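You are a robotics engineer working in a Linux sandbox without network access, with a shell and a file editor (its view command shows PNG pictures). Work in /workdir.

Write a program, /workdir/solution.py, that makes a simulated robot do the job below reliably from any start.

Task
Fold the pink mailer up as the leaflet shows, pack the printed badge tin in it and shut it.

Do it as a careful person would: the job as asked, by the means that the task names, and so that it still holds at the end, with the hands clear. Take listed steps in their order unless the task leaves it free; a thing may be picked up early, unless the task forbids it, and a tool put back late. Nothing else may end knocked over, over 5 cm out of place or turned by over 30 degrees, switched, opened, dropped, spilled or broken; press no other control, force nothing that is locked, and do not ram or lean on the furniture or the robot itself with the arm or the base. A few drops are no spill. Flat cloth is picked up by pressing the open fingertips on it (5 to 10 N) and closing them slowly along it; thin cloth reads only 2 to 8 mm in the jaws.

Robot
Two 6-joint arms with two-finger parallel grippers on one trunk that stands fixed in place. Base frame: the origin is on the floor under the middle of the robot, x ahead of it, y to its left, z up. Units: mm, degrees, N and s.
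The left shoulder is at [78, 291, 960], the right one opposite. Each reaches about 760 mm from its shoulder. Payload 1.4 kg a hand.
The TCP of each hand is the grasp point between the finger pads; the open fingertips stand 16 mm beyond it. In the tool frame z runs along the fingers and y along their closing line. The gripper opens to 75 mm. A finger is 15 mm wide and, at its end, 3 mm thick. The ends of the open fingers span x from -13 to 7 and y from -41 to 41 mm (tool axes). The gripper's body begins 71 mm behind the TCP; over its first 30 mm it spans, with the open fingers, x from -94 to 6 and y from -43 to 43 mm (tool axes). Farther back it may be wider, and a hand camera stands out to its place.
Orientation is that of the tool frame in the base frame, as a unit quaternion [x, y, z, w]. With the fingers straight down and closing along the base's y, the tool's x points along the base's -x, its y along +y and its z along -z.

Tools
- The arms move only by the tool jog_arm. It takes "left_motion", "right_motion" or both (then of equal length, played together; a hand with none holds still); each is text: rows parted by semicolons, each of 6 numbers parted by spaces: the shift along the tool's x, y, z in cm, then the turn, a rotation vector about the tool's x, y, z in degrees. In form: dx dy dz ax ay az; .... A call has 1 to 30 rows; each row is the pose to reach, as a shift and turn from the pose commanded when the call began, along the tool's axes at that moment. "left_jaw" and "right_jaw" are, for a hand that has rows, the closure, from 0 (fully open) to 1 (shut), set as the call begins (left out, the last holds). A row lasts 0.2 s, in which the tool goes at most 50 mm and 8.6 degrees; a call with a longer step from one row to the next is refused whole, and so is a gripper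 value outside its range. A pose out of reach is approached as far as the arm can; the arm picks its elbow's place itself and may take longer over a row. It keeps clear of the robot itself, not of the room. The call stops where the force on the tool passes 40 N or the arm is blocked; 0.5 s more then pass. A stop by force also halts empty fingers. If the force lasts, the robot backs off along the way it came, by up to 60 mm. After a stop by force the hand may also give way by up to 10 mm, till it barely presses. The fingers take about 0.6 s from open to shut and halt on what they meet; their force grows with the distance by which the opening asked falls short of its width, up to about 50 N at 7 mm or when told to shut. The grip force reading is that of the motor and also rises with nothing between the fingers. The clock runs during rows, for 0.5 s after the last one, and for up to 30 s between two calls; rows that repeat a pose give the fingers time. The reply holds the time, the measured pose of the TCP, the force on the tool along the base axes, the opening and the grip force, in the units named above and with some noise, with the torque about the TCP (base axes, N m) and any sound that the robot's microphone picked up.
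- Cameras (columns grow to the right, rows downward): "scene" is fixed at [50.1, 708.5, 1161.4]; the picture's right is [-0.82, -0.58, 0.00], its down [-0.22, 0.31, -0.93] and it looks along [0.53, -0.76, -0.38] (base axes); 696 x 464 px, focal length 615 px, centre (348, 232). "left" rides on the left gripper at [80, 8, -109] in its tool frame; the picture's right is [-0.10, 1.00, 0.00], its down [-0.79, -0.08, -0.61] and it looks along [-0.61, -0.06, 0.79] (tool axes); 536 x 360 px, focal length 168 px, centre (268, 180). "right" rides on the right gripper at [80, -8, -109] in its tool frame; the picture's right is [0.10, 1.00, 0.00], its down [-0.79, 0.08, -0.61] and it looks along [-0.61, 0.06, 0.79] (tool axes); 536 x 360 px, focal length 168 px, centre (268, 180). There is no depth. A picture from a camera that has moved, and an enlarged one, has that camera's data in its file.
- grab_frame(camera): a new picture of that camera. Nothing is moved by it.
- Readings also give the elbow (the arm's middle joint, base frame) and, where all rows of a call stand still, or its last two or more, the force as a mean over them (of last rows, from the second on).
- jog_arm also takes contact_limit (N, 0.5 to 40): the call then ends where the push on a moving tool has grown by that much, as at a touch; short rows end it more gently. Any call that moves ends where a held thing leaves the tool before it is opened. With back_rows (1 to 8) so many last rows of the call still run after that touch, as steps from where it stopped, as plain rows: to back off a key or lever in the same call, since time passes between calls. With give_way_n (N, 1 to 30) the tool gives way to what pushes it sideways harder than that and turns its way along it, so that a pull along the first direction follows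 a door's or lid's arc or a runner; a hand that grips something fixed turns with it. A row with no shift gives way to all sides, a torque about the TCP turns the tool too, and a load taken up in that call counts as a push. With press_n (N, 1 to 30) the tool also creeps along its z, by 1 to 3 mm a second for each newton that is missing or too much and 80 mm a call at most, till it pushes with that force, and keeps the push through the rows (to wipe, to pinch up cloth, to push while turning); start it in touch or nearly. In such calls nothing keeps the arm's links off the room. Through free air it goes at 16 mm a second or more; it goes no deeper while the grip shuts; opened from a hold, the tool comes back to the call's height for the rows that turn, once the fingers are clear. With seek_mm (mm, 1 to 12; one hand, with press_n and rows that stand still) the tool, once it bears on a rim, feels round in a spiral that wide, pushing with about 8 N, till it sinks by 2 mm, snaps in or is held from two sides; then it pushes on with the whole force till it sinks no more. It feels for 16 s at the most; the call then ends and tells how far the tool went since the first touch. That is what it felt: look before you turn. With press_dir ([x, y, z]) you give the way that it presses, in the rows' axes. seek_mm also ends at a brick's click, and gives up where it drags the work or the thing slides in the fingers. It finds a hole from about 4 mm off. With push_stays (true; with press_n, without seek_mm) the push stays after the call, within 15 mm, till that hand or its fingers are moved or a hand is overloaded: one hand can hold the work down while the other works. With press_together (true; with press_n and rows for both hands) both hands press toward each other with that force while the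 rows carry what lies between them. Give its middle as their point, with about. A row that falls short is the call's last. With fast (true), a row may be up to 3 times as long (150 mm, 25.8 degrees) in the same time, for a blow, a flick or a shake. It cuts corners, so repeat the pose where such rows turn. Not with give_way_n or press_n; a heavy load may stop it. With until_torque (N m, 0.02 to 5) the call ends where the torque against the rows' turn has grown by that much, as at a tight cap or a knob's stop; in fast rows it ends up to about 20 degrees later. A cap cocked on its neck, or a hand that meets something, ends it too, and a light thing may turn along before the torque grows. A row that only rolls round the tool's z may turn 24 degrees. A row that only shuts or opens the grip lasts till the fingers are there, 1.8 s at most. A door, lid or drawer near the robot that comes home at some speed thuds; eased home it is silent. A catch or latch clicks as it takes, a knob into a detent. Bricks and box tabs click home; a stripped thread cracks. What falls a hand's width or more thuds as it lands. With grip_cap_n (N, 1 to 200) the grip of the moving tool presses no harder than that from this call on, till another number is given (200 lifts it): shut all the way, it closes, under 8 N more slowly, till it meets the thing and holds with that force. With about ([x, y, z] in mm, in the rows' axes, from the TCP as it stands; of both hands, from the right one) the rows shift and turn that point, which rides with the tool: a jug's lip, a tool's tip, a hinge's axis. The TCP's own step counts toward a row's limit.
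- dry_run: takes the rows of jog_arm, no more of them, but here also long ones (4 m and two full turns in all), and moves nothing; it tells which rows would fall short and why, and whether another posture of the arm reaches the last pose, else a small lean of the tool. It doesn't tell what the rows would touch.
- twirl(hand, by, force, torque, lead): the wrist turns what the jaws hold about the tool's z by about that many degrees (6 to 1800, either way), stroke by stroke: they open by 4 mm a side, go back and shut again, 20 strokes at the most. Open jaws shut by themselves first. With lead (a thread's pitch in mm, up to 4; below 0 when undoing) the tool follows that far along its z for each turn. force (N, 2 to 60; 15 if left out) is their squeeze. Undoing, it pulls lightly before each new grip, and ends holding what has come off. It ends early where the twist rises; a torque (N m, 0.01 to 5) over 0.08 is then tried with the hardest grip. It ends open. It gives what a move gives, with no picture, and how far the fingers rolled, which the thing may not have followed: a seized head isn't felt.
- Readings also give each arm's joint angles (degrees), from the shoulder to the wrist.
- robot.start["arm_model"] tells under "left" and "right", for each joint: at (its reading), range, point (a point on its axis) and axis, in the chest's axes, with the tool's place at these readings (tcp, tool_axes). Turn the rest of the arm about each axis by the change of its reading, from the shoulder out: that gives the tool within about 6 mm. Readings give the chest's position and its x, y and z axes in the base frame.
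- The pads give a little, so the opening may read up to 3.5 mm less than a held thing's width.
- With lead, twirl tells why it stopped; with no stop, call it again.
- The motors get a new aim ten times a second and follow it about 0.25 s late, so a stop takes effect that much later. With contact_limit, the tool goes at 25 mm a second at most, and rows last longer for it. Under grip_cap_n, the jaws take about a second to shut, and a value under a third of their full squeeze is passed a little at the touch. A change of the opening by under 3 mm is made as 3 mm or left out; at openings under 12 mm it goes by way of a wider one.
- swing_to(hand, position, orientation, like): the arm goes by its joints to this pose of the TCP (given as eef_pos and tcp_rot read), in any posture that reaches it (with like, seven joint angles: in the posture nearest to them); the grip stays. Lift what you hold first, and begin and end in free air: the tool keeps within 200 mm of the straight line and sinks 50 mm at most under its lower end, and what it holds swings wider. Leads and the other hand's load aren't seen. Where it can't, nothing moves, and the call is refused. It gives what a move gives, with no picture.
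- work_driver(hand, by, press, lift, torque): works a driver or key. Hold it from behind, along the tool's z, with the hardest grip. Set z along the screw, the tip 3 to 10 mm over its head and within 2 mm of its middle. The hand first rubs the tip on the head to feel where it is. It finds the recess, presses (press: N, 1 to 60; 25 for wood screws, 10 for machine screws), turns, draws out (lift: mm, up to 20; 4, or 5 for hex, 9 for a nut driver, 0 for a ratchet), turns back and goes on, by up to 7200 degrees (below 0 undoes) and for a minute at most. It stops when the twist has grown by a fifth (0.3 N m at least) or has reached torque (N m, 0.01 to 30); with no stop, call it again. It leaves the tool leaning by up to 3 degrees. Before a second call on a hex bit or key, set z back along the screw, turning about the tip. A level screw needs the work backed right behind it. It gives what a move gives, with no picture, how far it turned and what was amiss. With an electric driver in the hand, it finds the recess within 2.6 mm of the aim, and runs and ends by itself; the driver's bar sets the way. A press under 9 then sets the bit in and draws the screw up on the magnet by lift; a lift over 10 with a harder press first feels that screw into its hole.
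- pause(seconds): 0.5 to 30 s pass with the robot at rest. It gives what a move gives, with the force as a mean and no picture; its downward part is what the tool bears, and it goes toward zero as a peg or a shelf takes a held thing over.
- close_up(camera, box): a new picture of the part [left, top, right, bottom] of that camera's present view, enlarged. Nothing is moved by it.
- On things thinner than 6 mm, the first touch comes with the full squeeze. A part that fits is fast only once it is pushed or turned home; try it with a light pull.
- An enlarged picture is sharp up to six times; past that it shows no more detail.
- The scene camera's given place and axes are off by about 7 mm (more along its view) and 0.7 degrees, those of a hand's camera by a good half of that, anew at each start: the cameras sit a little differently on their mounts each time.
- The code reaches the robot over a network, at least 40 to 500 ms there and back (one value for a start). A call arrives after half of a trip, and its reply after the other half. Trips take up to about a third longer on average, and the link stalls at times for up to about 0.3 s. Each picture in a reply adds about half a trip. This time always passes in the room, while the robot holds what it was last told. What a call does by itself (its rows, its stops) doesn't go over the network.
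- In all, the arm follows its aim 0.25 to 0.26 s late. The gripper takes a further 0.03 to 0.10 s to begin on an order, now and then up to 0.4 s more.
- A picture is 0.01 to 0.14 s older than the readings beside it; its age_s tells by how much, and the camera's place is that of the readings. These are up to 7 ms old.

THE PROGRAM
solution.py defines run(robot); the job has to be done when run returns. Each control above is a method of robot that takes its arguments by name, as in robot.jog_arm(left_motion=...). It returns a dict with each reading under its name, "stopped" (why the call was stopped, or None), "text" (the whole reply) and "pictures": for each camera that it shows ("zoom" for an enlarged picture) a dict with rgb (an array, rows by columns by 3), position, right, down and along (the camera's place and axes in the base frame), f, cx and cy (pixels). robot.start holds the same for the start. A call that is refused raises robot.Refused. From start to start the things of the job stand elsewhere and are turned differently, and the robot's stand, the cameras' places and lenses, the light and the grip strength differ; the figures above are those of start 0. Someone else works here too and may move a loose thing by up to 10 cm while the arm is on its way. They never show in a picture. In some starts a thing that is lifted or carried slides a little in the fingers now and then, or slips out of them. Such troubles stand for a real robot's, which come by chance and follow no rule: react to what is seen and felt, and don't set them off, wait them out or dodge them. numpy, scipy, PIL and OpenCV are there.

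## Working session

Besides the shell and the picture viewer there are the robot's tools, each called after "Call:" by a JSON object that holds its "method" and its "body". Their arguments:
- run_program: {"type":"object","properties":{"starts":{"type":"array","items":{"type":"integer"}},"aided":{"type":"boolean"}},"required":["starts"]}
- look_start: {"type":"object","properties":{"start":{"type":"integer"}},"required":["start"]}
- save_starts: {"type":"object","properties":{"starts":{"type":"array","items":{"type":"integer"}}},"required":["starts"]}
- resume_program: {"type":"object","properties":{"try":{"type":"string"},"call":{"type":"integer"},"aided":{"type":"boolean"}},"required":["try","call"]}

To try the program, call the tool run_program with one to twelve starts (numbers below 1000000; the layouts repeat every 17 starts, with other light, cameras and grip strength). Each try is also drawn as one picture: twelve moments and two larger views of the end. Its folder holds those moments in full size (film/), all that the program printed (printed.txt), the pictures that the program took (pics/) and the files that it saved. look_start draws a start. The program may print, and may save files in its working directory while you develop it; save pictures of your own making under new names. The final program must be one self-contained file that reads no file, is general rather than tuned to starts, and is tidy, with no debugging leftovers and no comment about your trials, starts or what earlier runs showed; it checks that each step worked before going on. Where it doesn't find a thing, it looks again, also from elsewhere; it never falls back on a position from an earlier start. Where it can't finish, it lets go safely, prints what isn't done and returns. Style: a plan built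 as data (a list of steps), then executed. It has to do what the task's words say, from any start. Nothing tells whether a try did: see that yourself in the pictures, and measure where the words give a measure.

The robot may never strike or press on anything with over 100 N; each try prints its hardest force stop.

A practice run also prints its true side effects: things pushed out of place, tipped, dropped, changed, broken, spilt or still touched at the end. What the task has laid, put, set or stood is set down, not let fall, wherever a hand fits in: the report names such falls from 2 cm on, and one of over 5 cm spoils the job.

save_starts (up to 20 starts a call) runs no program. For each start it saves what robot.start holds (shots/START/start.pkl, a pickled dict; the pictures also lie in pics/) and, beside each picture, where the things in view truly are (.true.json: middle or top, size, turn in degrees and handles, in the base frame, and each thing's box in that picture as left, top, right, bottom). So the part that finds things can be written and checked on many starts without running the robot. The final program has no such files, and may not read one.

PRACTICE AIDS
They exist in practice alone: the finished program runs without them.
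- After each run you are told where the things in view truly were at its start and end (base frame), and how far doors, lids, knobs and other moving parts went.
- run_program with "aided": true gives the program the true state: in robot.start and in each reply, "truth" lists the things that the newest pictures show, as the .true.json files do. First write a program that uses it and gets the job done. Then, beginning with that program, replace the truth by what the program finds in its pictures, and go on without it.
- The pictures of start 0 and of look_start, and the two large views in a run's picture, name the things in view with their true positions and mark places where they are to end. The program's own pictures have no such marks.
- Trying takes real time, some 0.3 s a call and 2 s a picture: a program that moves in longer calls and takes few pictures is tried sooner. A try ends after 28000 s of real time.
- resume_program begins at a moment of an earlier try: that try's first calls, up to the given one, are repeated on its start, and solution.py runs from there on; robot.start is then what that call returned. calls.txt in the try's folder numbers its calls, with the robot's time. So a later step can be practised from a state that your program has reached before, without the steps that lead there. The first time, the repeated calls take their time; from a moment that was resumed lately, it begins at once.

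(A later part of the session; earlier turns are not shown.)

```bash
cd /workdir && cat fin/a_kin.py fin/b_box.py fin/c_arm.py
```

```text
"""Folds the pink mailer up from its flat blank, packs the badge tin in it and shuts it."""
import contextlib
import itertools
import math
from collections import namedtuple

import cv2
import numpy as np
from scipy.optimize import least_squares, minimize
from scipy.spatial.transform import Rotation

# ---------------------------------------------------------------- poses (mm, degrees)

X, Y, Z = np.eye(3)
inv, norm, ramp = np.linalg.inv, np.linalg.norm, np.interp
TABLE = 740.0


def sin(degrees):
    return math.sin(math.radians(degrees))


def cos(degrees):
    return math.cos(math.radians(degrees))


def unit(v):
    return np.asarray(v, float) / np.maximum(norm(v, axis=-1, keepdims=True), 1e-9)


def turn(axis, degrees):
    return cv2.Rodrigues(np.multiply(axis, math.radians(degrees)))[0]


def pose(rot=np.eye(3), at=(0, 0, 0)):
    out = np.eye(4)
    out[:3, :3], out[:3, 3] = rot, at
    return out


def apply(frame, points):
    return np.asarray(points, float) @ frame[:3, :3].T + frame[:3, 3]


def from_six(six):
    return pose(turn(six[3:], 1), six[:3])


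def to_six(frame):
    return np.r_[frame[:3, 3], Rotation.from_matrix(frame[:3, :3]).as_rotvec(degrees=True)]


def on_table(place):
    """The frame of a thing that lies on the table at (x, y, yaw)."""
    return pose(turn(Z, place[2]), (place[0], place[1], TABLE))


def between(a, b, share):
    return a @ from_six(to_six(inv(a) @ b) * share)


def apart(a, b):
    """Distance and angle between two poses."""
    return norm(to_six(inv(a) @ b).reshape(2, 3), axis=1)


def shifted(frame, *by):
    return pose(at=by) @ frame


def backed(tool, mm):
    return tool @ pose(at=(0, 0, -mm))


def steps(a, b, step):
    return np.linspace(a, b, int(abs(b - a) / step) + 2)


# ---------------------------------------------------------------- the arms' geometry

HANDS = ("left", "right")
SIDE = {"left": 1.0, "right": -1.0}
OTHER = {"left": "right", "right": "left"}
HAND_DOWN = np.diag([-1.0, 1.0, -1.0])
JOINT_RANGE = np.array([[-148, 173], [-88, 118], [2, 175], [-88, 88], [2, 178], [-118, 118]], float)
UPPER_ARM, FOREARM, FOREARM_RISE = 264.0, math.hypot(245, 60), math.atan2(60, 245)
WRIST_LINK, WRIST_IN_TOOL = 74.0, np.array([-44.0, 0.0, -166.3])
TIP, FULL_GAP = 16.0, 75.0


def tip_of(tool):
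    return apply(tool, (0, 0, TIP))


def arm_points(hand, q):
    """Shoulder, elbow, the two wrist points and the tool pose at six joint angles."""
    s = SIDE[hand]
    rot = turn(Z, -s * q[0])
    shoulder = np.array([60, 300 * s, 960]) + 20 * rot[:, 0]
    rot = rot @ turn(Y, q[1])
    elbow = shoulder + UPPER_ARM * rot[:, 2]
    rot = rot @ turn(Y, q[2] - 90)
    wrist = elbow + rot @ [245, 0, 60]
    rot = rot @ turn(Y, q[3] - 90)
    hub = wrist - WRIST_LINK * rot[:, 2]
    rot = rot @ turn(X, s * (q[4] - 90)) @ turn(Z, s * q[5]) @ HAND_DOWN
    return shoulder, elbow, wrist, hub, pose(rot, hub - rot @ WRIST_IN_TOOL)


def joints(hand, tool):
    """Joint angles that give a tool pose, and their least distance from a limit."""
    s = SIDE[hand]
    hub = apply(tool, WRIST_IN_TOOL) - [60, 300 * s, 960]
    azimuth = math.degrees(math.atan2(hub[1], hub[0]))
    m = turn(Z, -azimuth) @ tool[:3, :3] @ HAND_DOWN
    pitch, lean, roll = math.atan2(m[0, 2], m[2, 2]), -math.asin(np.clip(m[1, 2], -1, 1)), math.atan2(m[1, 0], m[1, 1])
    out = math.hypot(hub[0], hub[1]) - 20 + WRIST_LINK * math.sin(pitch)
    up = hub[2] + WRIST_LINK * math.cos(pitch)
    lacking = math.hypot(out, up) - (UPPER_ARM + FOREARM - 2)
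    bend = math.acos(np.clip((out ** 2 + up ** 2 - UPPER_ARM ** 2 - FOREARM ** 2) / (2 * UPPER_ARM * FOREARM), -1, 1))
    lift = math.atan2(out, up) - math.atan2(FOREARM * math.sin(bend), UPPER_ARM + FOREARM * math.cos(bend))
    elbow = bend + FOREARM_RISE
    q = np.degrees([0, lift, elbow, pitch - lift - elbow + math.pi, s * lean + math.pi / 2, s * roll])
    q[0] = -s * azimuth
    q[3] = (q[3] + 180) % 360 - 180
    return q, min((q - JOINT_RANGE[:, 0]).min(), (JOINT_RANGE[:, 1] - q).min(), -lacking / 2)


def jacobian(hand, q, in_tool=(0, 0, TIP)):
    """How far a point of the tool moves for a radian of each joint; a row for each joint."""
    s = SIDE[hand]
    shoulder, elbow, wrist, hub, tool = arm_points(hand, q)
    across = turn(Z, -s * q[0])[:, 1]
    axes = np.array([-s * Z, across, across, across, s * np.cross(across, unit(wrist - hub)), -s * tool[:3, 2]])
    return np.cross(axes, apply(tool, in_tool) - np.array([(60, 300 * s, 960), shoulder, elbow, wrist, hub, hub]))


def finger_points(length, step=2.0):
    """Points on the last part of a shut finger, in the tool's frame."""
    depth = np.arange(0, length + 0.1, step)
    back, thick = ramp(depth, (0, 49, 78), (-6, -48, -94)), ramp(depth, (0, 27, 70), (1.8, 6.7, 22))
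    return np.vstack([np.c_[6 + (back - 6) * along, thick * out, TIP - depth]
                      for along, out in ((0, 0), (0, 1), (0.25, 1), (0.5, 1), (0.75, 0.8), (1, 0.6), (1, 0))])


def arm_balls(hand, tool, gap):
    """Balls (x, y, z, radius) that roughly fill a hand and its arm."""
    balls = []
    for depth in (2, 7, 13, 20, 28, 38, 50, 62, 74):
        back, radius = ramp(depth, (0, 49, 78), (-4, -44, -84)), ramp(depth, (0, 27, 70), (4, 6, 15))
        balls += [(x, s * (gap / 2 + radius - 3), TIP - depth, radius)
                  for x in steps(7 - radius, back, 14) for s in (-1, 1)]
    balls += [(x, y, -82, 15) for x in steps(-82, -6, 20) for y in steps(-36, 36, 16)]
    balls += [(-44, 0, z, 36) for z in (-115, -140, -166)]
    balls += [(x, 8 * SIDE[hand], -122, 9) for x in (0, 15, 30, 45, 60)] + [(88, 8 * SIDE[hand], -120, 22)]
    balls = np.array(balls, float)
    balls[:, :3] = apply(tool, balls[:, :3])
    q = joints(hand, tool)[0]
    shoulder, elbow, wrist, hub, _ = arm_points(hand, q)
    motor = hub + 50 * np.cross(turn(Z, -SIDE[hand] * q[0])[:, 1], unit(wrist - hub))
    links = [np.linspace(a, b, n) for a, b, n in ((motor, hub, 3), (hub, wrist, 3), (wrist, elbow, 7))]
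    return np.vstack([balls, np.insert(np.vstack(links), 3, 37, axis=1)])


# ---------------------------------------------------------------- the mailer's geometry
# Its frame: origin on the table under the middle of its floor, x to its right, y toward the lid.
# A crease's angle is 0 in the flat blank and 90 in the shut box.

BOARD = 2.8
OUT = {"left": -1.0, "right": 1.0}
Panel = namedtuple("Panel", "parent crease axis outline")


def both_halves(half):
    return half + [(-x, y) for x, y in reversed(half) if x]


def die_cut():
    """The panels of the flat blank, each after the one that it hangs on."""
    ear = [(91, 60.1), (139.2, 60.3), (143, 64.2), (143, 91.5), (117.4, 105.8), (91, 107.3)]
    wing = [(82.9, 112.6), (89.8, 114.2), (96.3, 117.5), (105.7, 125.7), (112.1, 133.6), (123.4, 152.5),
            (126.7, 160), (126.7, 197.9), (82.9, 213.4)]
    inner = [(153.3, 53.6), (204.8, 50.6), (204.8, 41.2), (207.8, 38.7), (207.8, 20.9), (204.8, 18.5)]
    outer = [(93.2, 56.5), (99.4, 58), (147.1, 58)]
    cut = {
        "floor": (None, (0, 0), (0, 0), both_halves([(93.2, -56.5), (93.2, 56.5)])),
        "front": ("floor", (0, -56.5), (0, -1), both_halves(
            [(0, -98.3), (4.7, -99.3), (9.6, -104), (10.9, -109.3), (91, -109.3), (91, -56.5)])),
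        "back": ("floor", (0, 56.5), (0, 1), both_halves([(91, 56.5), (91, 109.4)])),
        "lid": ("back", (0, 109.4), (0, 1), both_halves([(82.9, 109.4), (82.9, 219.9)])),
        "tuck": ("lid", (0, 219.1), (0, 1), both_halves(
            [(77.8, 219.9), (77.8, 246.4), (76.5, 253), (71.9, 260.1), (64.7, 265), (57.1, 266.8)])),
    }
    for side, s in OUT.items():
        for name, parent, crease, outline in (
                ("front ear", "front", 90.0, [(x, -y) for x, y in ear]),
                ("back ear", "back", 90.0, ear),
                ("wing", "lid", 81.9, wing),
                ("outer", "floor", 93.2, outer + [(x, -y) for x, y in reversed(outer)]),
                ("top", side + " outer", 146.3, [(147.1, 53.6), (153.3, 53.6), (153.3, -53.6), (147.1, -53.6)]),
                ("inner", side + " top", 153.3, inner + [(x, -y) for x, y in reversed(inner)])):
            cut[f"{side} {name}"] = (parent, (s * crease, 0), (s, 0), [(s * x, y) for x, y in outline])
    panels = {}
    for name, (parent, crease, way, outline) in cut.items():
        outline = np.array(outline, float)
        outline = outline[::int(np.sign(cv2.contourArea(outline.astype(np.float32), True)))]
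        panels[name] = Panel(parent, np.array([*crease, BOARD / 2]), np.array([way[1], -way[0], 0.0]), outline)
    return panels


PANELS = die_cut()
CREASES = list(PANELS)[1:]
SLOTS = [np.array([(-2.5, -11.8), (-2.5, 11.8), (2.5, 11.8), (2.5, -11.8)]) + (x, y)
         for x in (-87.2, 87.2) for y in (-29.8, 29.8)]


def panel_frames(angles):
    """For each panel, the move that takes it from the flat blank to its place at these crease angles."""
    frames = {"floor": np.eye(4)}
    for name in CREASES:
        parent, crease, axis, _ = PANELS[name]
        rot = turn(axis, angles.get(name, 0.0))
        frames[name] = frames[parent] @ pose(rot, crease - rot @ crease)
    return frames


def inside(outline, points):
    a, b = outline[:, None], np.roll(outline, -1, 0)[:, None]
    x, y = points[:, 0], points[:, 1]
    crossing = (a[..., 1] > y) != (b[..., 1] > y)
    left = ((b - a)[..., 0] * (y - a[..., 1]) - (b - a)[..., 1] * (x - a[..., 0])) * np.sign((b - a)[..., 1]) > 0
    return (crossing & left).sum(0) % 2 == 1


def panel_chart():
    """The number of the panel at each half millimetre of the flat blank, or -1."""
    chart = np.full((1100, 1100), -1, np.int8)
    shapes = [(k, panel.outline) for k, panel in enumerate(PANELS.values())] + [(-1, slot) for slot in SLOTS]
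    for k, outline in shapes:
        cv2.fillPoly(chart, [np.round((outline + 275) * 32).astype(np.int32)], k, shift=4)
    return chart


CHART = panel_chart()


def panel_at(points):
    cell = np.clip(points[..., :2] * 2 + 550.5, 0, 1099).astype(int)
    return CHART[cell[..., 1], cell[..., 0]]


def along_outline(outline, step):
    """Evenly spread points of an outline, each with the way that the outline runs there."""
    for a, b in zip(outline, np.roll(outline, -1, 0)):
        count = round(norm(b - a) / step)
        for k in range(count):
            yield (*(a + (b - a) * (k + 0.5) / count), 0, *unit(b - a), 0)


def panel_rims(step=6.0):
    """Points round all panels: their panel, place, direction, and whether the card is cut there or creased."""
    outlines = [(k, panel.outline) for k, panel in enumerate(PANELS.values())] + [(0, slot) for slot in SLOTS]
    rows = np.array([(k, *point) for k, outline in outlines for point in along_outline(outline, step)])
    owner, point, way = rows[:, 0].astype(int), rows[:, 1:4], rows[:, 4:]
    return owner, point, way, panel_at(point + np.cross(way, Z)) < 0


RIM_PANEL, RIM, RIM_WAY, RIM_CUT = panel_rims()
RIM_OUTERMOST = RIM_CUT & (panel_at(RIM + 9 * np.cross(RIM_WAY, Z)) < 0) & (RIM_PANEL > 0)
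FACE = np.array([(x, y, BOARD / 2) for x in range(-198, 199, 12) for y in range(-102, 262, 12)])
FACE = FACE[np.all([panel_at(FACE + aside) >= 0 for aside in (3 * X, -3 * X, 3 * Y, -3 * Y, 0)], 0)]
FACE_PANEL = panel_at(FACE)


def carried(frames, owners, points):
    """Where points of the flat blank are when their panels stand at these frames."""
    return np.einsum("nij,nj->ni", frames[owners, :3, :3], points) + frames[owners, :3, 3]


def standing(place, angles):
    return on_table(place) @ np.array(list(panel_frames(angles).values()))


# ---------------------------------------------------------------- moving the arms

STIFFNESS = np.array([80, 80, 80, 10, 10, 10.0])
PLAY, DROP = np.array([0.17, 0, 0, 0, 0.05, 0.04]), np.array([0, 0, 0, 0.11, 0.07, 0])
# An arm's errors: its joints' offsets, their sag under the hand's weight, the shoulder's shift, the camera's mount.
OFFSET, SAG, SHIFT, MOUNT = slice(0, 6), slice(6, 12), slice(12, 15), slice(15, 21)
ERRORS = np.r_[np.zeros(7), 0.11, 0.1, 0.33, 0.29, np.zeros(10)]
ERRORS_SPREAD = np.array([0.5, 0.7, 0.7, 2, 2, 2, 0.01, 0.05, 0.05, 0.15, 0.15, 0.01, 7, 5, 1.5, 3, 3, 6, 0.4, 0.4, 0.4])
Move = namedtuple("Move", "path gap push", defaults=(None, None, None))
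Shot = namedtuple("Shot", "hand q way mount picture")


class Setback(Exception):
    """A step did not go as it should."""


def weight_levers(hand, q):
    return jacobian(hand, q, (-40, 0, -115)) @ -Z / 100


def bend(hand, q, way, errors):
    """By how much the joints truly differ from their readings, having last turned the given ways."""
    levers = weight_levers(hand, q)
    return errors[OFFSET] + errors[SAG] * levers + DROP * np.tanh(30 * levers) - PLAY * way


def true_tool(hand, q, way, errors):
    return shifted(arm_points(hand, q + bend(hand, q, way, errors))[-1], *errors[SHIFT])


def true_camera(shot, errors):
    return true_tool(shot.hand, shot.q, shot.way, errors) @ shot.mount @ from_six(errors[MOUNT])


class Arm:
    """One arm: where it is truly meant to be and how it pushes, and the orders that bring that about."""

    def __init__(self, hand, reply):
        self.hand, self.errors, self.way, self.push = hand, ERRORS, np.zeros(6), np.zeros(3)
        self.take(reply)
        self.settle()

    def take(self, reply):
        rot = Rotation.from_quat(reply[self.hand + "_tcp_rot"]).as_matrix()
        self.reading = pose(rot, reply[self.hand + "_eef_pos"])
        self.q = joints(self.hand, self.reading)[0]
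        self.gap = reply[self.hand + "_finger_gap"]

    def settle(self):
        self.ordered, self.aim, self.push = self.reading, self.tool, np.zeros(3)

    @property
    def tool(self):
        return true_tool(self.hand, self.q, self.way, self.errors)

    def solve(self, tool):
        return joints(self.hand, shifted(tool, *-self.errors[SHIFT]))

    def order(self, tool, push):
        """The pose to ask for so that the soft, rubbing joints bring the tool here and push so hard."""
        q = self.solve(tool)[0]
        self.way = np.clip(self.way + (q - self.solve(self.aim)[0]) / 0.08, -1, 1)
        friction = np.r_[0.26, 0.22 * abs(weight_levers(self.hand, q)[1:3]), 0.45, 0.45, 0.42]
        load = np.degrees(jacobian(self.hand, q) @ push / 1000 / STIFFNESS)
        asked = q - bend(self.hand, q, self.way, self.errors) + friction * self.way + load
        self.ordered, self.aim, self.push = arm_points(self.hand, asked)[-1], tool, push
        return self.ordered


def camera_of(picture):
    axes = Rotation.from_matrix(np.column_stack([picture[key] for key in ("right", "down", "along")]))
    return pose(axes.as_matrix(), picture["position"])


def padded(items, count):
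    return list(items) + [items[-1]] * (count - len(items))


class Rig:
    """The robot, moved by true poses in the base frame."""

    def __init__(self, robot):
        self.robot, self.clicks = robot, 0
        self.arms = {hand: Arm(hand, robot.start) for hand in HANDS}

    def call(self, control, **arguments):
        reply = control(**arguments)
        self.clicks += sum(line.count("click") for line in reply["text"].splitlines() if line.startswith("heard"))
        for arm in self.arms.values():
            arm.take(reply)
        trouble = reply["stopped"] or "".join(line for line in reply["text"].splitlines() if "out of reach" in line)
        if trouble:
            for arm in self.arms.values():
                arm.settle()
            raise Setback(trouble)

    def play(self, moves, mm=20, **options):
        """Takes one hand or both along paths, by at most so many millimetres a row, with a push for each pose."""
        count = max(3 if move.path is None else len(move.path) for move in moves.values())
        courses = {}
        for hand, (path, _, push) in moves.items():
            arm = self.arms[hand]
            pushes = np.reshape(arm.push if push is None else push, (-1, 3))
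            courses[hand] = ([arm.aim] + padded(path or [arm.aim], count), [arm.push] + padded(pushes, count))
        rows = []
        for i in range(count):
            parts = int(max(max(*apart(*path[i:i + 2]) / (mm, 6.5), norm(push[i + 1] - push[i]) / 2.5)
                            for path, push in courses.values())) + 1
            rows += [{hand: (between(*path[i:i + 2], t), push[i] + (push[i + 1] - push[i]) * t)
                      for hand, (path, push) in courses.items()} for t in np.arange(1, parts + 1) / parts]
        orders = [{hand: self.arms[hand].ordered for hand in moves}]
        for row in rows:
            last, order = orders[-1], {hand: self.arms[hand].order(*row[hand]) for hand in moves}
            parts = int(max(max(apart(last[hand], order[hand]) / (48, 8.4)) for hand in moves)) + 1
            orders += [{hand: between(last[hand], order[hand], (k + 1) / parts) for hand in moves} for k in range(parts)]
        options.update({hand + "_jaw": float(1 - move.gap / FULL_GAP)
                        for hand, move in moves.items() if move.gap is not None})
        for first in range(0, len(orders) - 1, 30):
            for hand in moves:
                sixes = [to_six(inv(orders[first][hand]) @ order[hand]) for order in orders[first + 1:first + 31]]
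                options[hand + "_motion"] = ";".join(
                    " ".join(f"{v:.4f}" for v in (*six[:3] / 10, *six[3:])) for six in sixes)
            self.call(self.robot.jog_arm, **options)

    def anchor(self, hand):
        """Orders a free hand to where it is, so that later rows count from a known pose."""
        arm = self.arms[hand]
        arm.settle()
        self.call(self.robot.swing_to, hand=hand, position=arm.ordered[:3, 3].tolist(),
                  orientation=Rotation.from_matrix(arm.ordered[:3, :3]).as_quat().tolist())

    def shoot(self, hand):
        arm, picture = self.arms[hand], self.robot.grab_frame(camera=hand)["pictures"][hand]
        return Shot(hand, arm.q, arm.way, inv(arm.reading) @ camera_of(picture), picture)

    def balls(self):
        return np.vstack([arm_balls(hand, arm.tool, arm.gap) for hand, arm in self.arms.items()])

    def view(self, shot):
        return View(shot.picture, true_camera(shot, self.arms[shot.hand].errors), self.balls())

    def scene_view(self):
        picture = self.robot.grab_frame(camera="scene")["pictures"]["scene"]
        return View(picture, camera_of(picture), self.balls())
```

```bash
cd /workdir && cat fin/d_see.py fin/e_find.py fin/f_touch.py
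```

```text
# ---------------------------------------------------------------- seeing the mailer

DIRECTIONS = 16
Rim = namedtuple("Rim", "panel point round pixel normal weight")


def sample(image, pixels):
    pixels = pixels.astype(np.float32)
    return cv2.remap(image, pixels[..., 0], pixels[..., 1], cv2.INTER_LINEAR, borderMode=cv2.BORDER_REPLICATE)


def nearest_drop(level, strength, pixels, normals, reach):
    """How far along each normal the picture falls most steeply, and how steeply by the second measure."""
    along = np.arange(-reach - 1.5, reach + 1.6, 0.5)
    lines = pixels[:, None] + normals[:, None] * along[:, None]
    drop, steep = (values[:, :-2] - values[:, 2:] for values in (sample(level, lines), sample(strength, lines)))
    along = along[1:-1]
    peaks = (steep >= np.roll(steep, 1, 1)) & (steep >= np.roll(steep, -1, 1)) & (abs(along) <= reach)
    best = (np.minimum(steep, 0.08) * peaks * np.exp(-(along / reach) ** 2)).argmax(1)
    rows = np.arange(len(best))
    share = np.clip(drop - 0.4 * drop[rows, best, None], 1e-9, None) * (abs(along - along[best, None]) < 1.6)
    return share @ along / share.sum(1), (steep * peaks)[rows, best]


class View:
    """A picture with its camera's pose, its pinkness, and where the hands hide things."""

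    def __init__(self, picture, camera, balls):
        self.camera, self.f = camera, picture["f"]
        self.centre = np.array([picture["cx"], picture["cy"]]) - 0.5
        self.rgb = cv2.GaussianBlur(picture["rgb"].astype(np.float32), (0, 0), 0.7)
        self.size = np.array(self.rgb.shape[1::-1])
        red, green, blue = cv2.split(self.rgb)
        self.tint = red + 0.7 * blue - 1.7 * green
        self.pink = self.tint / (red + 25)
        self.free = self.depth_of_balls(apply(inv(camera), balls[:, :3]), balls[:, 3])
        self.to_edge = self.edge_distances()

    def depth_of_balls(self, centres, radii):
        centres, radii = (v[norm(centres, axis=1) > radii + 20] for v in (centres, radii))
        rays = unit(self.rays(np.mgrid[1.5:self.size[0]:4, 1.5:self.size[1]:4].T))
        reach = rays @ centres.T
        met = (reach > 0) & (norm(centres, axis=1) ** 2 - reach ** 2 < radii ** 2)
        depth = np.where(met, (reach - radii) * rays[..., 2:], 1e4).min(-1).astype(np.float32)
        return cv2.resize(cv2.erode(depth, None), self.size, interpolation=cv2.INTER_NEAREST)

    def edge_distances(self):
        """For each direction, the distance from each pixel to a place where pink ends in that direction."""
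        dx, dy = (cv2.Sobel(self.pink, cv2.CV_32F, *order) for order in ((1, 0), (0, 1)))
        edge = cv2.Canny((dx * 1000).astype(np.int16), (dy * 1000).astype(np.int16), 140, 220, L2gradient=True) > 0
        edge &= cv2.dilate(self.pink, np.ones((5, 5))) > 0.1
        way = np.arctan2(-dy, -dx) * DIRECTIONS / math.tau
        off = [abs((way - k + DIRECTIONS / 2) % DIRECTIONS - DIRECTIONS / 2) > 1.1 for k in range(DIRECTIONS)]
        return np.array([cv2.distanceTransform((other | ~edge).astype(np.uint8), cv2.DIST_L2, 3) for other in off])

    def rays(self, pixels):
        return np.insert((pixels - self.centre) / self.f, 2, 1, axis=-1)

    def pixels(self, local):
        return local[..., :2] / np.maximum(local[..., 2:], 1) * self.f + self.centre

    def cells(self, local):
        """Row and column of points given in the camera's frame, and which of them are in plain view."""
        pixels = self.pixels(local)
        column, row = np.moveaxis(np.clip(pixels + 0.5, 0, self.size - 1).astype(int), -1, 0)
        shown = (pixels > 2).all(-1) & (pixels < self.size - 3).all(-1)
        return row, column, shown & (local[..., 2] > 20) & (local[..., 2] < self.free[row, column])

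    def rim(self, frames, chosen=True):
        """The points of the mailer's rims at which pink should be seen to end; frames are in the camera's frame."""
        back = inv(frames)
        eyes = back[:, :3, 3]
        eye = eyes[RIM_PANEL]
        point = RIM + np.outer(np.where(RIM_CUT, eye[:, 2] > BOARD / 2, 0.5), BOARD * Z)
        local = carried(frames, RIM_PANEL, point)
        keep = chosen & self.cells(local)[2] & (abs(unit(eye - point)[:, 2]) > 0.08)
        panel, way, cut, point, local, eye = (v[keep] for v in (RIM_PANEL, RIM_WAY, RIM_CUT, point, local, eye))
        pixel = self.pixels(local)
        run = self.pixels(carried(frames, panel, point + way)) - pixel
        normal = unit(run)[:, ::-1] * (-1, 1) * np.sign(eye[:, 2:] - BOARD / 2)
        band = ((self.pixels(carried(frames, panel, point * (1, 1, -1) + BOARD * Z)) - pixel) * normal).sum(1)
        scale = self.f / local[:, 2]

        def depth_of_card(pixels):
            rays = self.rays(pixels) @ frames[:, :3, :3]
            depth = (BOARD / 2 - eyes[:, 2:]) / (rays[..., 2] + 1e-9)
            number = np.arange(len(frames))[:, None]
            met = (panel_at(eyes[:, None] + rays * depth[..., None]) == number) & (depth > 0) & (panel != number)
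            return np.where(met, depth, np.inf).min(0)

        here, beyond = (depth_of_card(pixel + normal * out[:, None]) for out in (-scale, 1 + 3 * scale))
        keep = (np.minimum(here, beyond) > local[:, 2] + np.where(cut, 1, -3)) & (np.isinf(beyond) | (band > 0.9))
        weight = np.minimum(1, 2 * norm(run, axis=1)) * np.where(cut, 1, 0.6)
        return Rim(*(v[keep] for v in (panel, point, ~cut * scale * BOARD / 2, pixel, normal, weight)))

    def on_edges(self, local, normals, slack):
        row, column, shown = self.cells(local)
        way = np.round(np.arctan2(normals[:, 1], normals[:, 0]) * DIRECTIONS / math.tau).astype(int)
        slack = 1 + slack * self.f / np.maximum(local[..., 2], 20)
        return shown / (1 + (self.to_edge[way, row, column].clip(max=99) / slack) ** 2)

    def agreement(self, frames, slack):
        """How well a mailer with its panels at these frames explains the picture."""
        frames = inv(self.camera) @ frames
        rim = self.rim(frames)
        row, column, shown = self.cells(carried(frames, FACE_PANEL, FACE))
        found = self.on_edges(carried(frames, rim.panel, rim.point), rim.normal, slack)
        return rim.weight @ (found - 0.35) - 0.4 * (shown & (self.pink[row, column] < 0.07)).sum()

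    def match(self, frames, reach, chosen=True):
        """The rim's points moved to where the picture shows them, and the share of them that it shows."""
        rim = self.rim(frames, chosen)
        if not len(rim.panel):
            return rim, 0.0
        out, steep = nearest_drop(self.tint, self.pink, rim.pixel + rim.normal * rim.round[:, None], rim.normal, reach)
        found = steep > 0.02
        return Rim(*(v[found] for v in rim._replace(pixel=rim.pixel + rim.normal * out[:, None]))), found.mean()

    def misses(self, frames, rim):
        return ((self.pixels(carried(frames, rim.panel, rim.point)) - rim.pixel) * rim.normal).sum(1) * rim.weight


def robust_step(misses, x, prior, spread, scale):
    """One Gauss-Newton step that heeds outliers little; also gives the information matrix."""
    now = misses(x)
    slope = np.array([misses(x + nudge) - now for nudge in 0.01 * np.eye(len(x))]).T / 0.01
    step = np.zeros(len(x))
    for _ in range(4):
        weighted = slope.T / (scale ** 2 + (now + slope @ step) ** 2) / 4
        information = weighted @ slope + np.diag(spread ** -2.0)
        step = -np.linalg.solve(information, weighted @ now + (x - prior) / spread ** 2)
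    return x + step, information


def refine_mailer(views, place, angles):
    """Fits the mailer's place and crease angles to the rims; also gives the share of the rims that is seen."""
    count = 3 + len(CREASES)
    x = prior = np.r_[place, [angles[name] for name in CREASES], np.zeros(6 * len(views))]
    spread = np.r_[6, 6, 3, np.full(len(CREASES), 3), np.tile([0.6] * 3 + [0.2] * 3, len(views))]

    def frames(x):
        world = standing(x[:3], dict(zip(CREASES, x[3:count])))
        return [inv(view.camera @ from_six(six)) @ world for view, six in zip(views, x[count:].reshape(-1, 6))]

    for reach in (7, 5, 4, 3, 2, 2):
        rims, shares = zip(*(view.match(local, reach) for view, local in zip(views, frames(x))))
        x, information = robust_step(lambda x: np.concatenate(
            [view.misses(local, rim) for view, local, rim in zip(views, frames(x), rims)]), x, prior, spread, reach / 5)
    found = np.array([len(rim.panel) for rim in rims])
    return x[:3], dict(zip(CREASES, x[3:count])), found.sum() / max((found / np.maximum(shares, 0.01)).sum(), 40)


def search_place(views, place, angles, span, step):
    """The place, up to so far from a given one, at which the mailer's rims best meet the pictures' edges."""
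    shifts = np.array(list(itertools.product(np.arange(-span, span + 1, step), repeat=2)))
    yaws = np.arange(-span / 4, span / 4 + 0.1, step / 2)
    frames, score = standing(place, angles), 0
    for view in views:
        rim = view.rim(inv(view.camera) @ frames)
        points = carried(frames, rim.panel, rim.point) - (*place[:2], 0)
        moved = np.insert(shifts + place[:2], 2, 0, axis=1)[:, None]
        score = score + np.array([view.on_edges(apply(inv(view.camera), points @ turn(Z, yaw).T + moved),
                                                rim.normal, step * 0.6) @ rim.weight for yaw in yaws])
    yaw, shift = np.unravel_index(score.argmax(), score.shape)
    return place + np.r_[shifts[shift], yaws[yaw]]


def fit_mailer(views, place, angles, unsure, span=24):
    """Finds the mailer near a place. Creases named in unsure may be anywhere in the range given there."""
    expected, angles = angles, dict(angles)

    def merit(name, angle):
        frames = standing(place, {**angles, name: angle})
        return sum(view.agreement(frames, 2.5) for view in views) - min(abs(angle - expected[name]) / 8, 2.5)

    place = search_place(views, place, angles, span, 4 if span < 50 else 8)
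    for _ in range(min(len(unsure), 2)):
        for name, (low, _, high) in unsure.items():
            angles[name] = max(steps(low, high, 2 if name in ("back", "lid") else 4), key=lambda a: merit(name, a))
    return refine_mailer(views, place, angles)


# ---------------------------------------------------------------- finding things, and the arms' errors

CELL = 4.0
GROUND = np.mgrid[0:900:CELL, -560:720:CELL].transpose(1, 2, 0)
Sighting = namedtuple("Sighting", "shot camera weight")


def from_above(view, image, ground, height):
    """A picture's values at points of a level plane, and how squarely it shows them, from 0 to 1."""
    points = np.insert(ground, 2, TABLE + height, axis=-1)
    local = apply(inv(view.camera), points)
    return sample(image, view.pixels(local)), view.cells(local)[2] * unit(view.camera[:3, 3] - points)[..., 2] ** 3


def find_blank(views):
    """The rough place of the flat blank: where its shape covers most pink and least else."""
    votes, count = 0, 0.05
    for view in views:
        pink, shown = from_above(view, view.pink, GROUND, BOARD)
        votes, count = votes + np.sign(pink - 0.1) * shown, count + shown
    around = np.mgrid[-280:281:CELL, -280:281:CELL].transpose(1, 2, 0)
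    fits = []
    for yaw in range(-270, 90, 4):
        shape = (panel_at(around @ turn(Z, yaw)[:2, :2]) >= 0).astype(np.float32)
        score = cv2.filter2D((votes / count).astype(np.float32), -1, shape / shape.sum(), borderType=cv2.BORDER_CONSTANT)
        fits.append((score.max(), *GROUND.reshape(-1, 2)[score.argmax()], yaw))
    if max(fits)[0] < 0.25:
        raise Setback("the flat mailer is not to be seen")
    return np.array(max(fits)[1:])


def sight_blank(shot, view, place):
    """The camera's pose in the frame of the flat blank, from the blank's rim alone; None if it doesn't fit."""
    flat, x = standing(place, {}), np.zeros(6)
    for reach in (24, 18, 13, 9, 6, 4, 3, 2, 2):
        rim, share = view.match(inv(view.camera @ from_six(x)) @ flat, reach, RIM_OUTERMOST)
        x, information = robust_step(lambda x: view.misses(inv(view.camera @ from_six(x)) @ flat, rim),
                                     x, np.zeros(6), np.repeat([30.0, 5.0], 3), reach / 8)
    if share < 0.8 or len(rim.panel) < 70:
        return None
    doubt = inv(information) + np.diag(np.repeat([0.3, 0.1], 3) ** 2)
    return Sighting(shot, inv(on_table(place)) @ view.camera @ from_six(x), inv(np.linalg.cholesky(doubt)))


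def fit_errors(rounds, places):
    """Both arms' errors from rounds of sightings, the blank's place in each round, and the misfit of the last."""
    size = 2 * len(ERRORS)

    def misses(x):
        errors = dict(zip(HANDS, x[:size].reshape(2, -1)))
        parts = [(errors[hand] - ERRORS) / ERRORS_SPREAD for hand in HANDS]
        for sightings, place in zip(rounds, x[size:].reshape(-1, 3)):
            parts += [weight @ to_six(inv(on_table(place) @ camera) @ true_camera(shot, errors[shot.hand]))
                      for shot, camera, weight in sightings]
        return np.concatenate(parts)

    fit = least_squares(misses, np.r_[ERRORS, ERRORS, np.ravel(places)], method="lm", ftol=1e-3)
    misfit = np.sqrt(np.mean(fit.fun[-6 * len(rounds[-1]):] ** 2))
    return dict(zip(HANDS, fit.x[:size].reshape(2, -1))), list(fit.x[size:].reshape(-1, 3)), misfit


TIN = np.array([95.0, 55.0, 24.0])
TIN_RIM = np.array(list(along_outline(TIN[:2] / 2 * [(1, -1), (1, 1), (-1, 1), (-1, -1)], 3)))
TIN_RIM = TIN_RIM[(abs(TIN_RIM[:, :2]) < TIN[:2] / 2 - 12).any(1)]


def find_tin(views, near, within, height=0.0):
    """The place of the tin, a white oblong with a pink print, or None if it isn't seen so near to a point."""
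    around = np.mgrid[-within - 70:within + 70:3.0, -within - 70:within + 70:3.0].transpose(1, 2, 0)
    light, printed, count = 0, 0, 0.01
    for view in views:
        green, square = from_above(view, np.log(view.rgb[..., 1] + 20), around + near, height + TIN[2])
        pink = from_above(view, view.pink, around + near, height + TIN[2])[0]
        level = cv2.blur(green * square, (75, 75)) / (cv2.blur(square, (75, 75)) + 1e-6)
        light = light + square * np.where(pink < 0.1, np.clip(green - level, -0.15, 0.25), 0)
        printed, count = printed + square * (pink > 0.3), count + square
    light, printed = (np.float32(image / count) for image in (light, printed))
    allowed = (norm(around, axis=-1) < within) & (cv2.dilate(cv2.blur(printed, (5, 5)), np.ones((11, 11))) > 0.2)
    patch, fits = np.mgrid[-72:73:3.0, -72:73:3.0].transpose(1, 2, 0), []
    for yaw in range(-90, 90, 6):
        beyond = (abs(patch @ turn(Z, yaw)[:2, :2]) - TIN[:2] / 2).max(-1)
        border, ring = (beyond < 0) & (beyond > -12), (beyond > 4) & (beyond < 16)
        score = cv2.filter2D(light, -1, border / border.sum() - ring / ring.sum()) * allowed
        fits.append((score.max(), *(around + near).reshape(-1, 2)[score.argmax()], yaw))
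    return refine_tin(views, np.array(max(fits)[1:]), height) if max(fits)[0] > 0.14 else None


def refine_tin(views, guess, height):
    """Fits the tin's place to those edges of its top that stand against what lies behind it."""
    def pixels(view, place, points):
        return view.pixels(apply(inv(view.camera) @ on_table(place), points + (height + TIN[2]) * Z))

    place, out = guess, np.cross(TIN_RIM[:, 3:], Z)
    for reach in (7, 4, 2):
        edges = []
        for view in views:
            frame = inv(view.camera) @ shifted(on_table(place), 0, 0, height + TIN[2])
            far = (unit(inv(frame)[:3, 3] - TIN_RIM[:, :3]) * out).sum(1) < 0.1
            point, way = np.hsplit(TIN_RIM[far & view.cells(apply(frame, TIN_RIM[:, :3]))[2]], 2)
            if len(point):
                pixel, green = pixels(view, place, point), view.rgb[..., 1] / 255
                normal = unit(pixels(view, place, point + way) - pixel)[:, ::-1] * (-1, 1)
                offset, steep = nearest_drop(green, green / 2, pixel, normal, reach)
                edges.append((view, point, pixel + normal * offset[:, None], normal * (steep[:, None] > 0.02)))
        if edges:
            place = robust_step(lambda x: np.concatenate(
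                [((pixels(view, x, point) - pixel) * normal).sum(1) for view, point, pixel, normal in edges]),
                place, guess, np.full(3, 6.0), reach / 3)[0]
    return place


class Stand(namedtuple("Stand", "frame right left")):
    """The leaflet's stand: the frame of its sloping face, x pointing into it, and its ends along y."""

    def clearance(self, points):
        x, y, _ = np.moveaxis(apply(inv(self.frame), points), -1, 0)
        return np.max([-x, self.right - y, y - self.left], 0)


def stand_frame(x, yaw, slope):
    return pose(turn(Z, yaw) @ turn(Y, slope), (x, 0, TABLE))


def find_stand(views, place):
    """The leaflet's stand: the sloping plane on which all views agree about its pink drawings."""
    drawings = []
    for view in views:
        camera = inv(on_table(place)) @ view.camera
        rays = view.rays(np.mgrid[:view.size[0], :view.size[1]].T) @ camera[:3, :3].T
        blank = panel_at(camera[:3, 3] + rays * camera[2, 3] / np.maximum(-rays[..., 2:], 0.01)) >= 0
        blank = cv2.dilate(blank.astype(np.uint8), np.ones((9, 9))) > 0
        drawings.append((view.pink > 0.12) & (view.pink < 0.5) & ~blank)
    sheet = np.mgrid[0:1, -300:700:8, 15:200:8].reshape(3, -1).T

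    def accord(plane):
        pink, other = 0, 0
        for view, drawing in zip(views, drawings):
            row, column, shown = view.cells(apply(inv(view.camera) @ stand_frame(*plane), sheet))
            pink, other = pink + (shown & drawing[row, column]), other + (shown & ~drawing[row, column])
        return pink * (pink - 1 - 0.3 * other)

    def discord(plane):
        return -accord(plane).sum()

    best = min(itertools.product(range(440, 940, 20), range(-28, 29, 7), [32]), key=discord)
    simplex = best + np.vstack([np.zeros(3), np.diag([10, 4, 4])])
    fit = minimize(discord, best, method="Nelder-Mead", options={"initial_simplex": simplex, "maxfev": 120})
    if fit.fun > -300:
        raise Setback("the leaflet's stand is not to be seen")
    drawn = sheet[accord(fit.x) > 0.3 * accord(fit.x).max(), 1]
    return Stand(stand_frame(*fit.x), drawn.min() - 50, drawn.max() + 50)


def find_table_edge(views, axis, start, span):
    """Where the table or the sight of it ends, going from a start toward the robot (axis 0) or to the right (axis 1)."""
    along = np.arange(start, start - 330, -3.0)
    ground = np.stack(np.meshgrid(along, np.arange(*span, 4.0), indexing="ij"), -1)[..., ::1 - 2 * axis]
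    line, count = 0, 0
    for view in views:
        colour, square = from_above(view, np.log(view.rgb + 20), ground, 0)
        square = np.minimum(square[2:], square[:-2]) * (from_above(view, view.pink, ground, 0)[0][:-2] < 0.08)
        line, count = line + square * (abs(colour[2:] - colour[:-2]).max(-1) > 0.06), count + square
    ended = (line.sum(1) > 0.55 * count.sum(1)) | (count.mean(1) < 0.15)
    return along[1 + np.argmax(np.r_[ended, True])]


# ---------------------------------------------------------------- tool poses in the mailer's frame

UPRIGHT = np.array([[0.0, -1, 0], [-1, 0, 0], [0, 0, -1]])


def attitude(hand, tilt=0.0, lean=0.0, spin=0.0):
    """Tool axes: the wrist tilted to the hand's side and leant to the front, the camera spun from the front outward."""
    return turn(X, lean) @ turn(Y, OUT[hand] * tilt) @ turn(Z, OUT[hand] * spin) @ UPRIGHT


def at_tip(rot, point, gap=0.0, toward=None, corner=0.0):
    """The tool pose that puts the middle of the fingertips, or the tip on the given side, at a point."""
    aside = 0.0 if toward is None else np.sign(rot[:, 1] @ toward) * gap / 2
    return pose(rot, np.asarray(point, float) - rot @ (corner, aside, TIP))


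def stance(hand, out, y, z, tilt, lean, spin):
    return at_tip(attitude(hand, tilt, lean, spin), (OUT[hand] * out, y, z))


def touch(panels, angles, spot, rot, length):
    """The tool pose at which the shut fingers' last part just touches the outside of panels that lie in one plane."""
    frame = panel_frames(angles)[panels[0]]
    tool, finger = at_tip(rot, apply(frame, (*spot, 0))), finger_points(length)
    points = apply(inv(frame) @ tool, np.vstack([finger, finger * (1, -1, 1)]))
    over = np.any([inside(PANELS[name].outline, points) for name in panels], 0)
    return shifted(tool, *-points[over, 2].max(initial=0.0) * frame[:3, 2])


def astride(panel, angles, spot, rot):
    """The tool pose, as near to an attitude as can be, with the fingertips on either side of a spot of a panel."""
    frame = panel_frames(angles)[panel]
    across = frame[:3, 2] * np.sign(frame[:3, 2] @ rot[:, 1])
    along = unit(rot[:, 2] - across * (across @ rot[:, 2]))
    return at_tip(np.column_stack([np.cross(across, along), across, along]), apply(frame, (*spot, BOARD / 2)))


def riding(panel, angles, tool):
    """Gives, for any crease angles, the pose of a tool that is fixed to a panel as it is at these."""
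    grip = inv(panel_frames(angles)[panel]) @ tool
    return lambda later: panel_frames(later)[panel] @ grip
```

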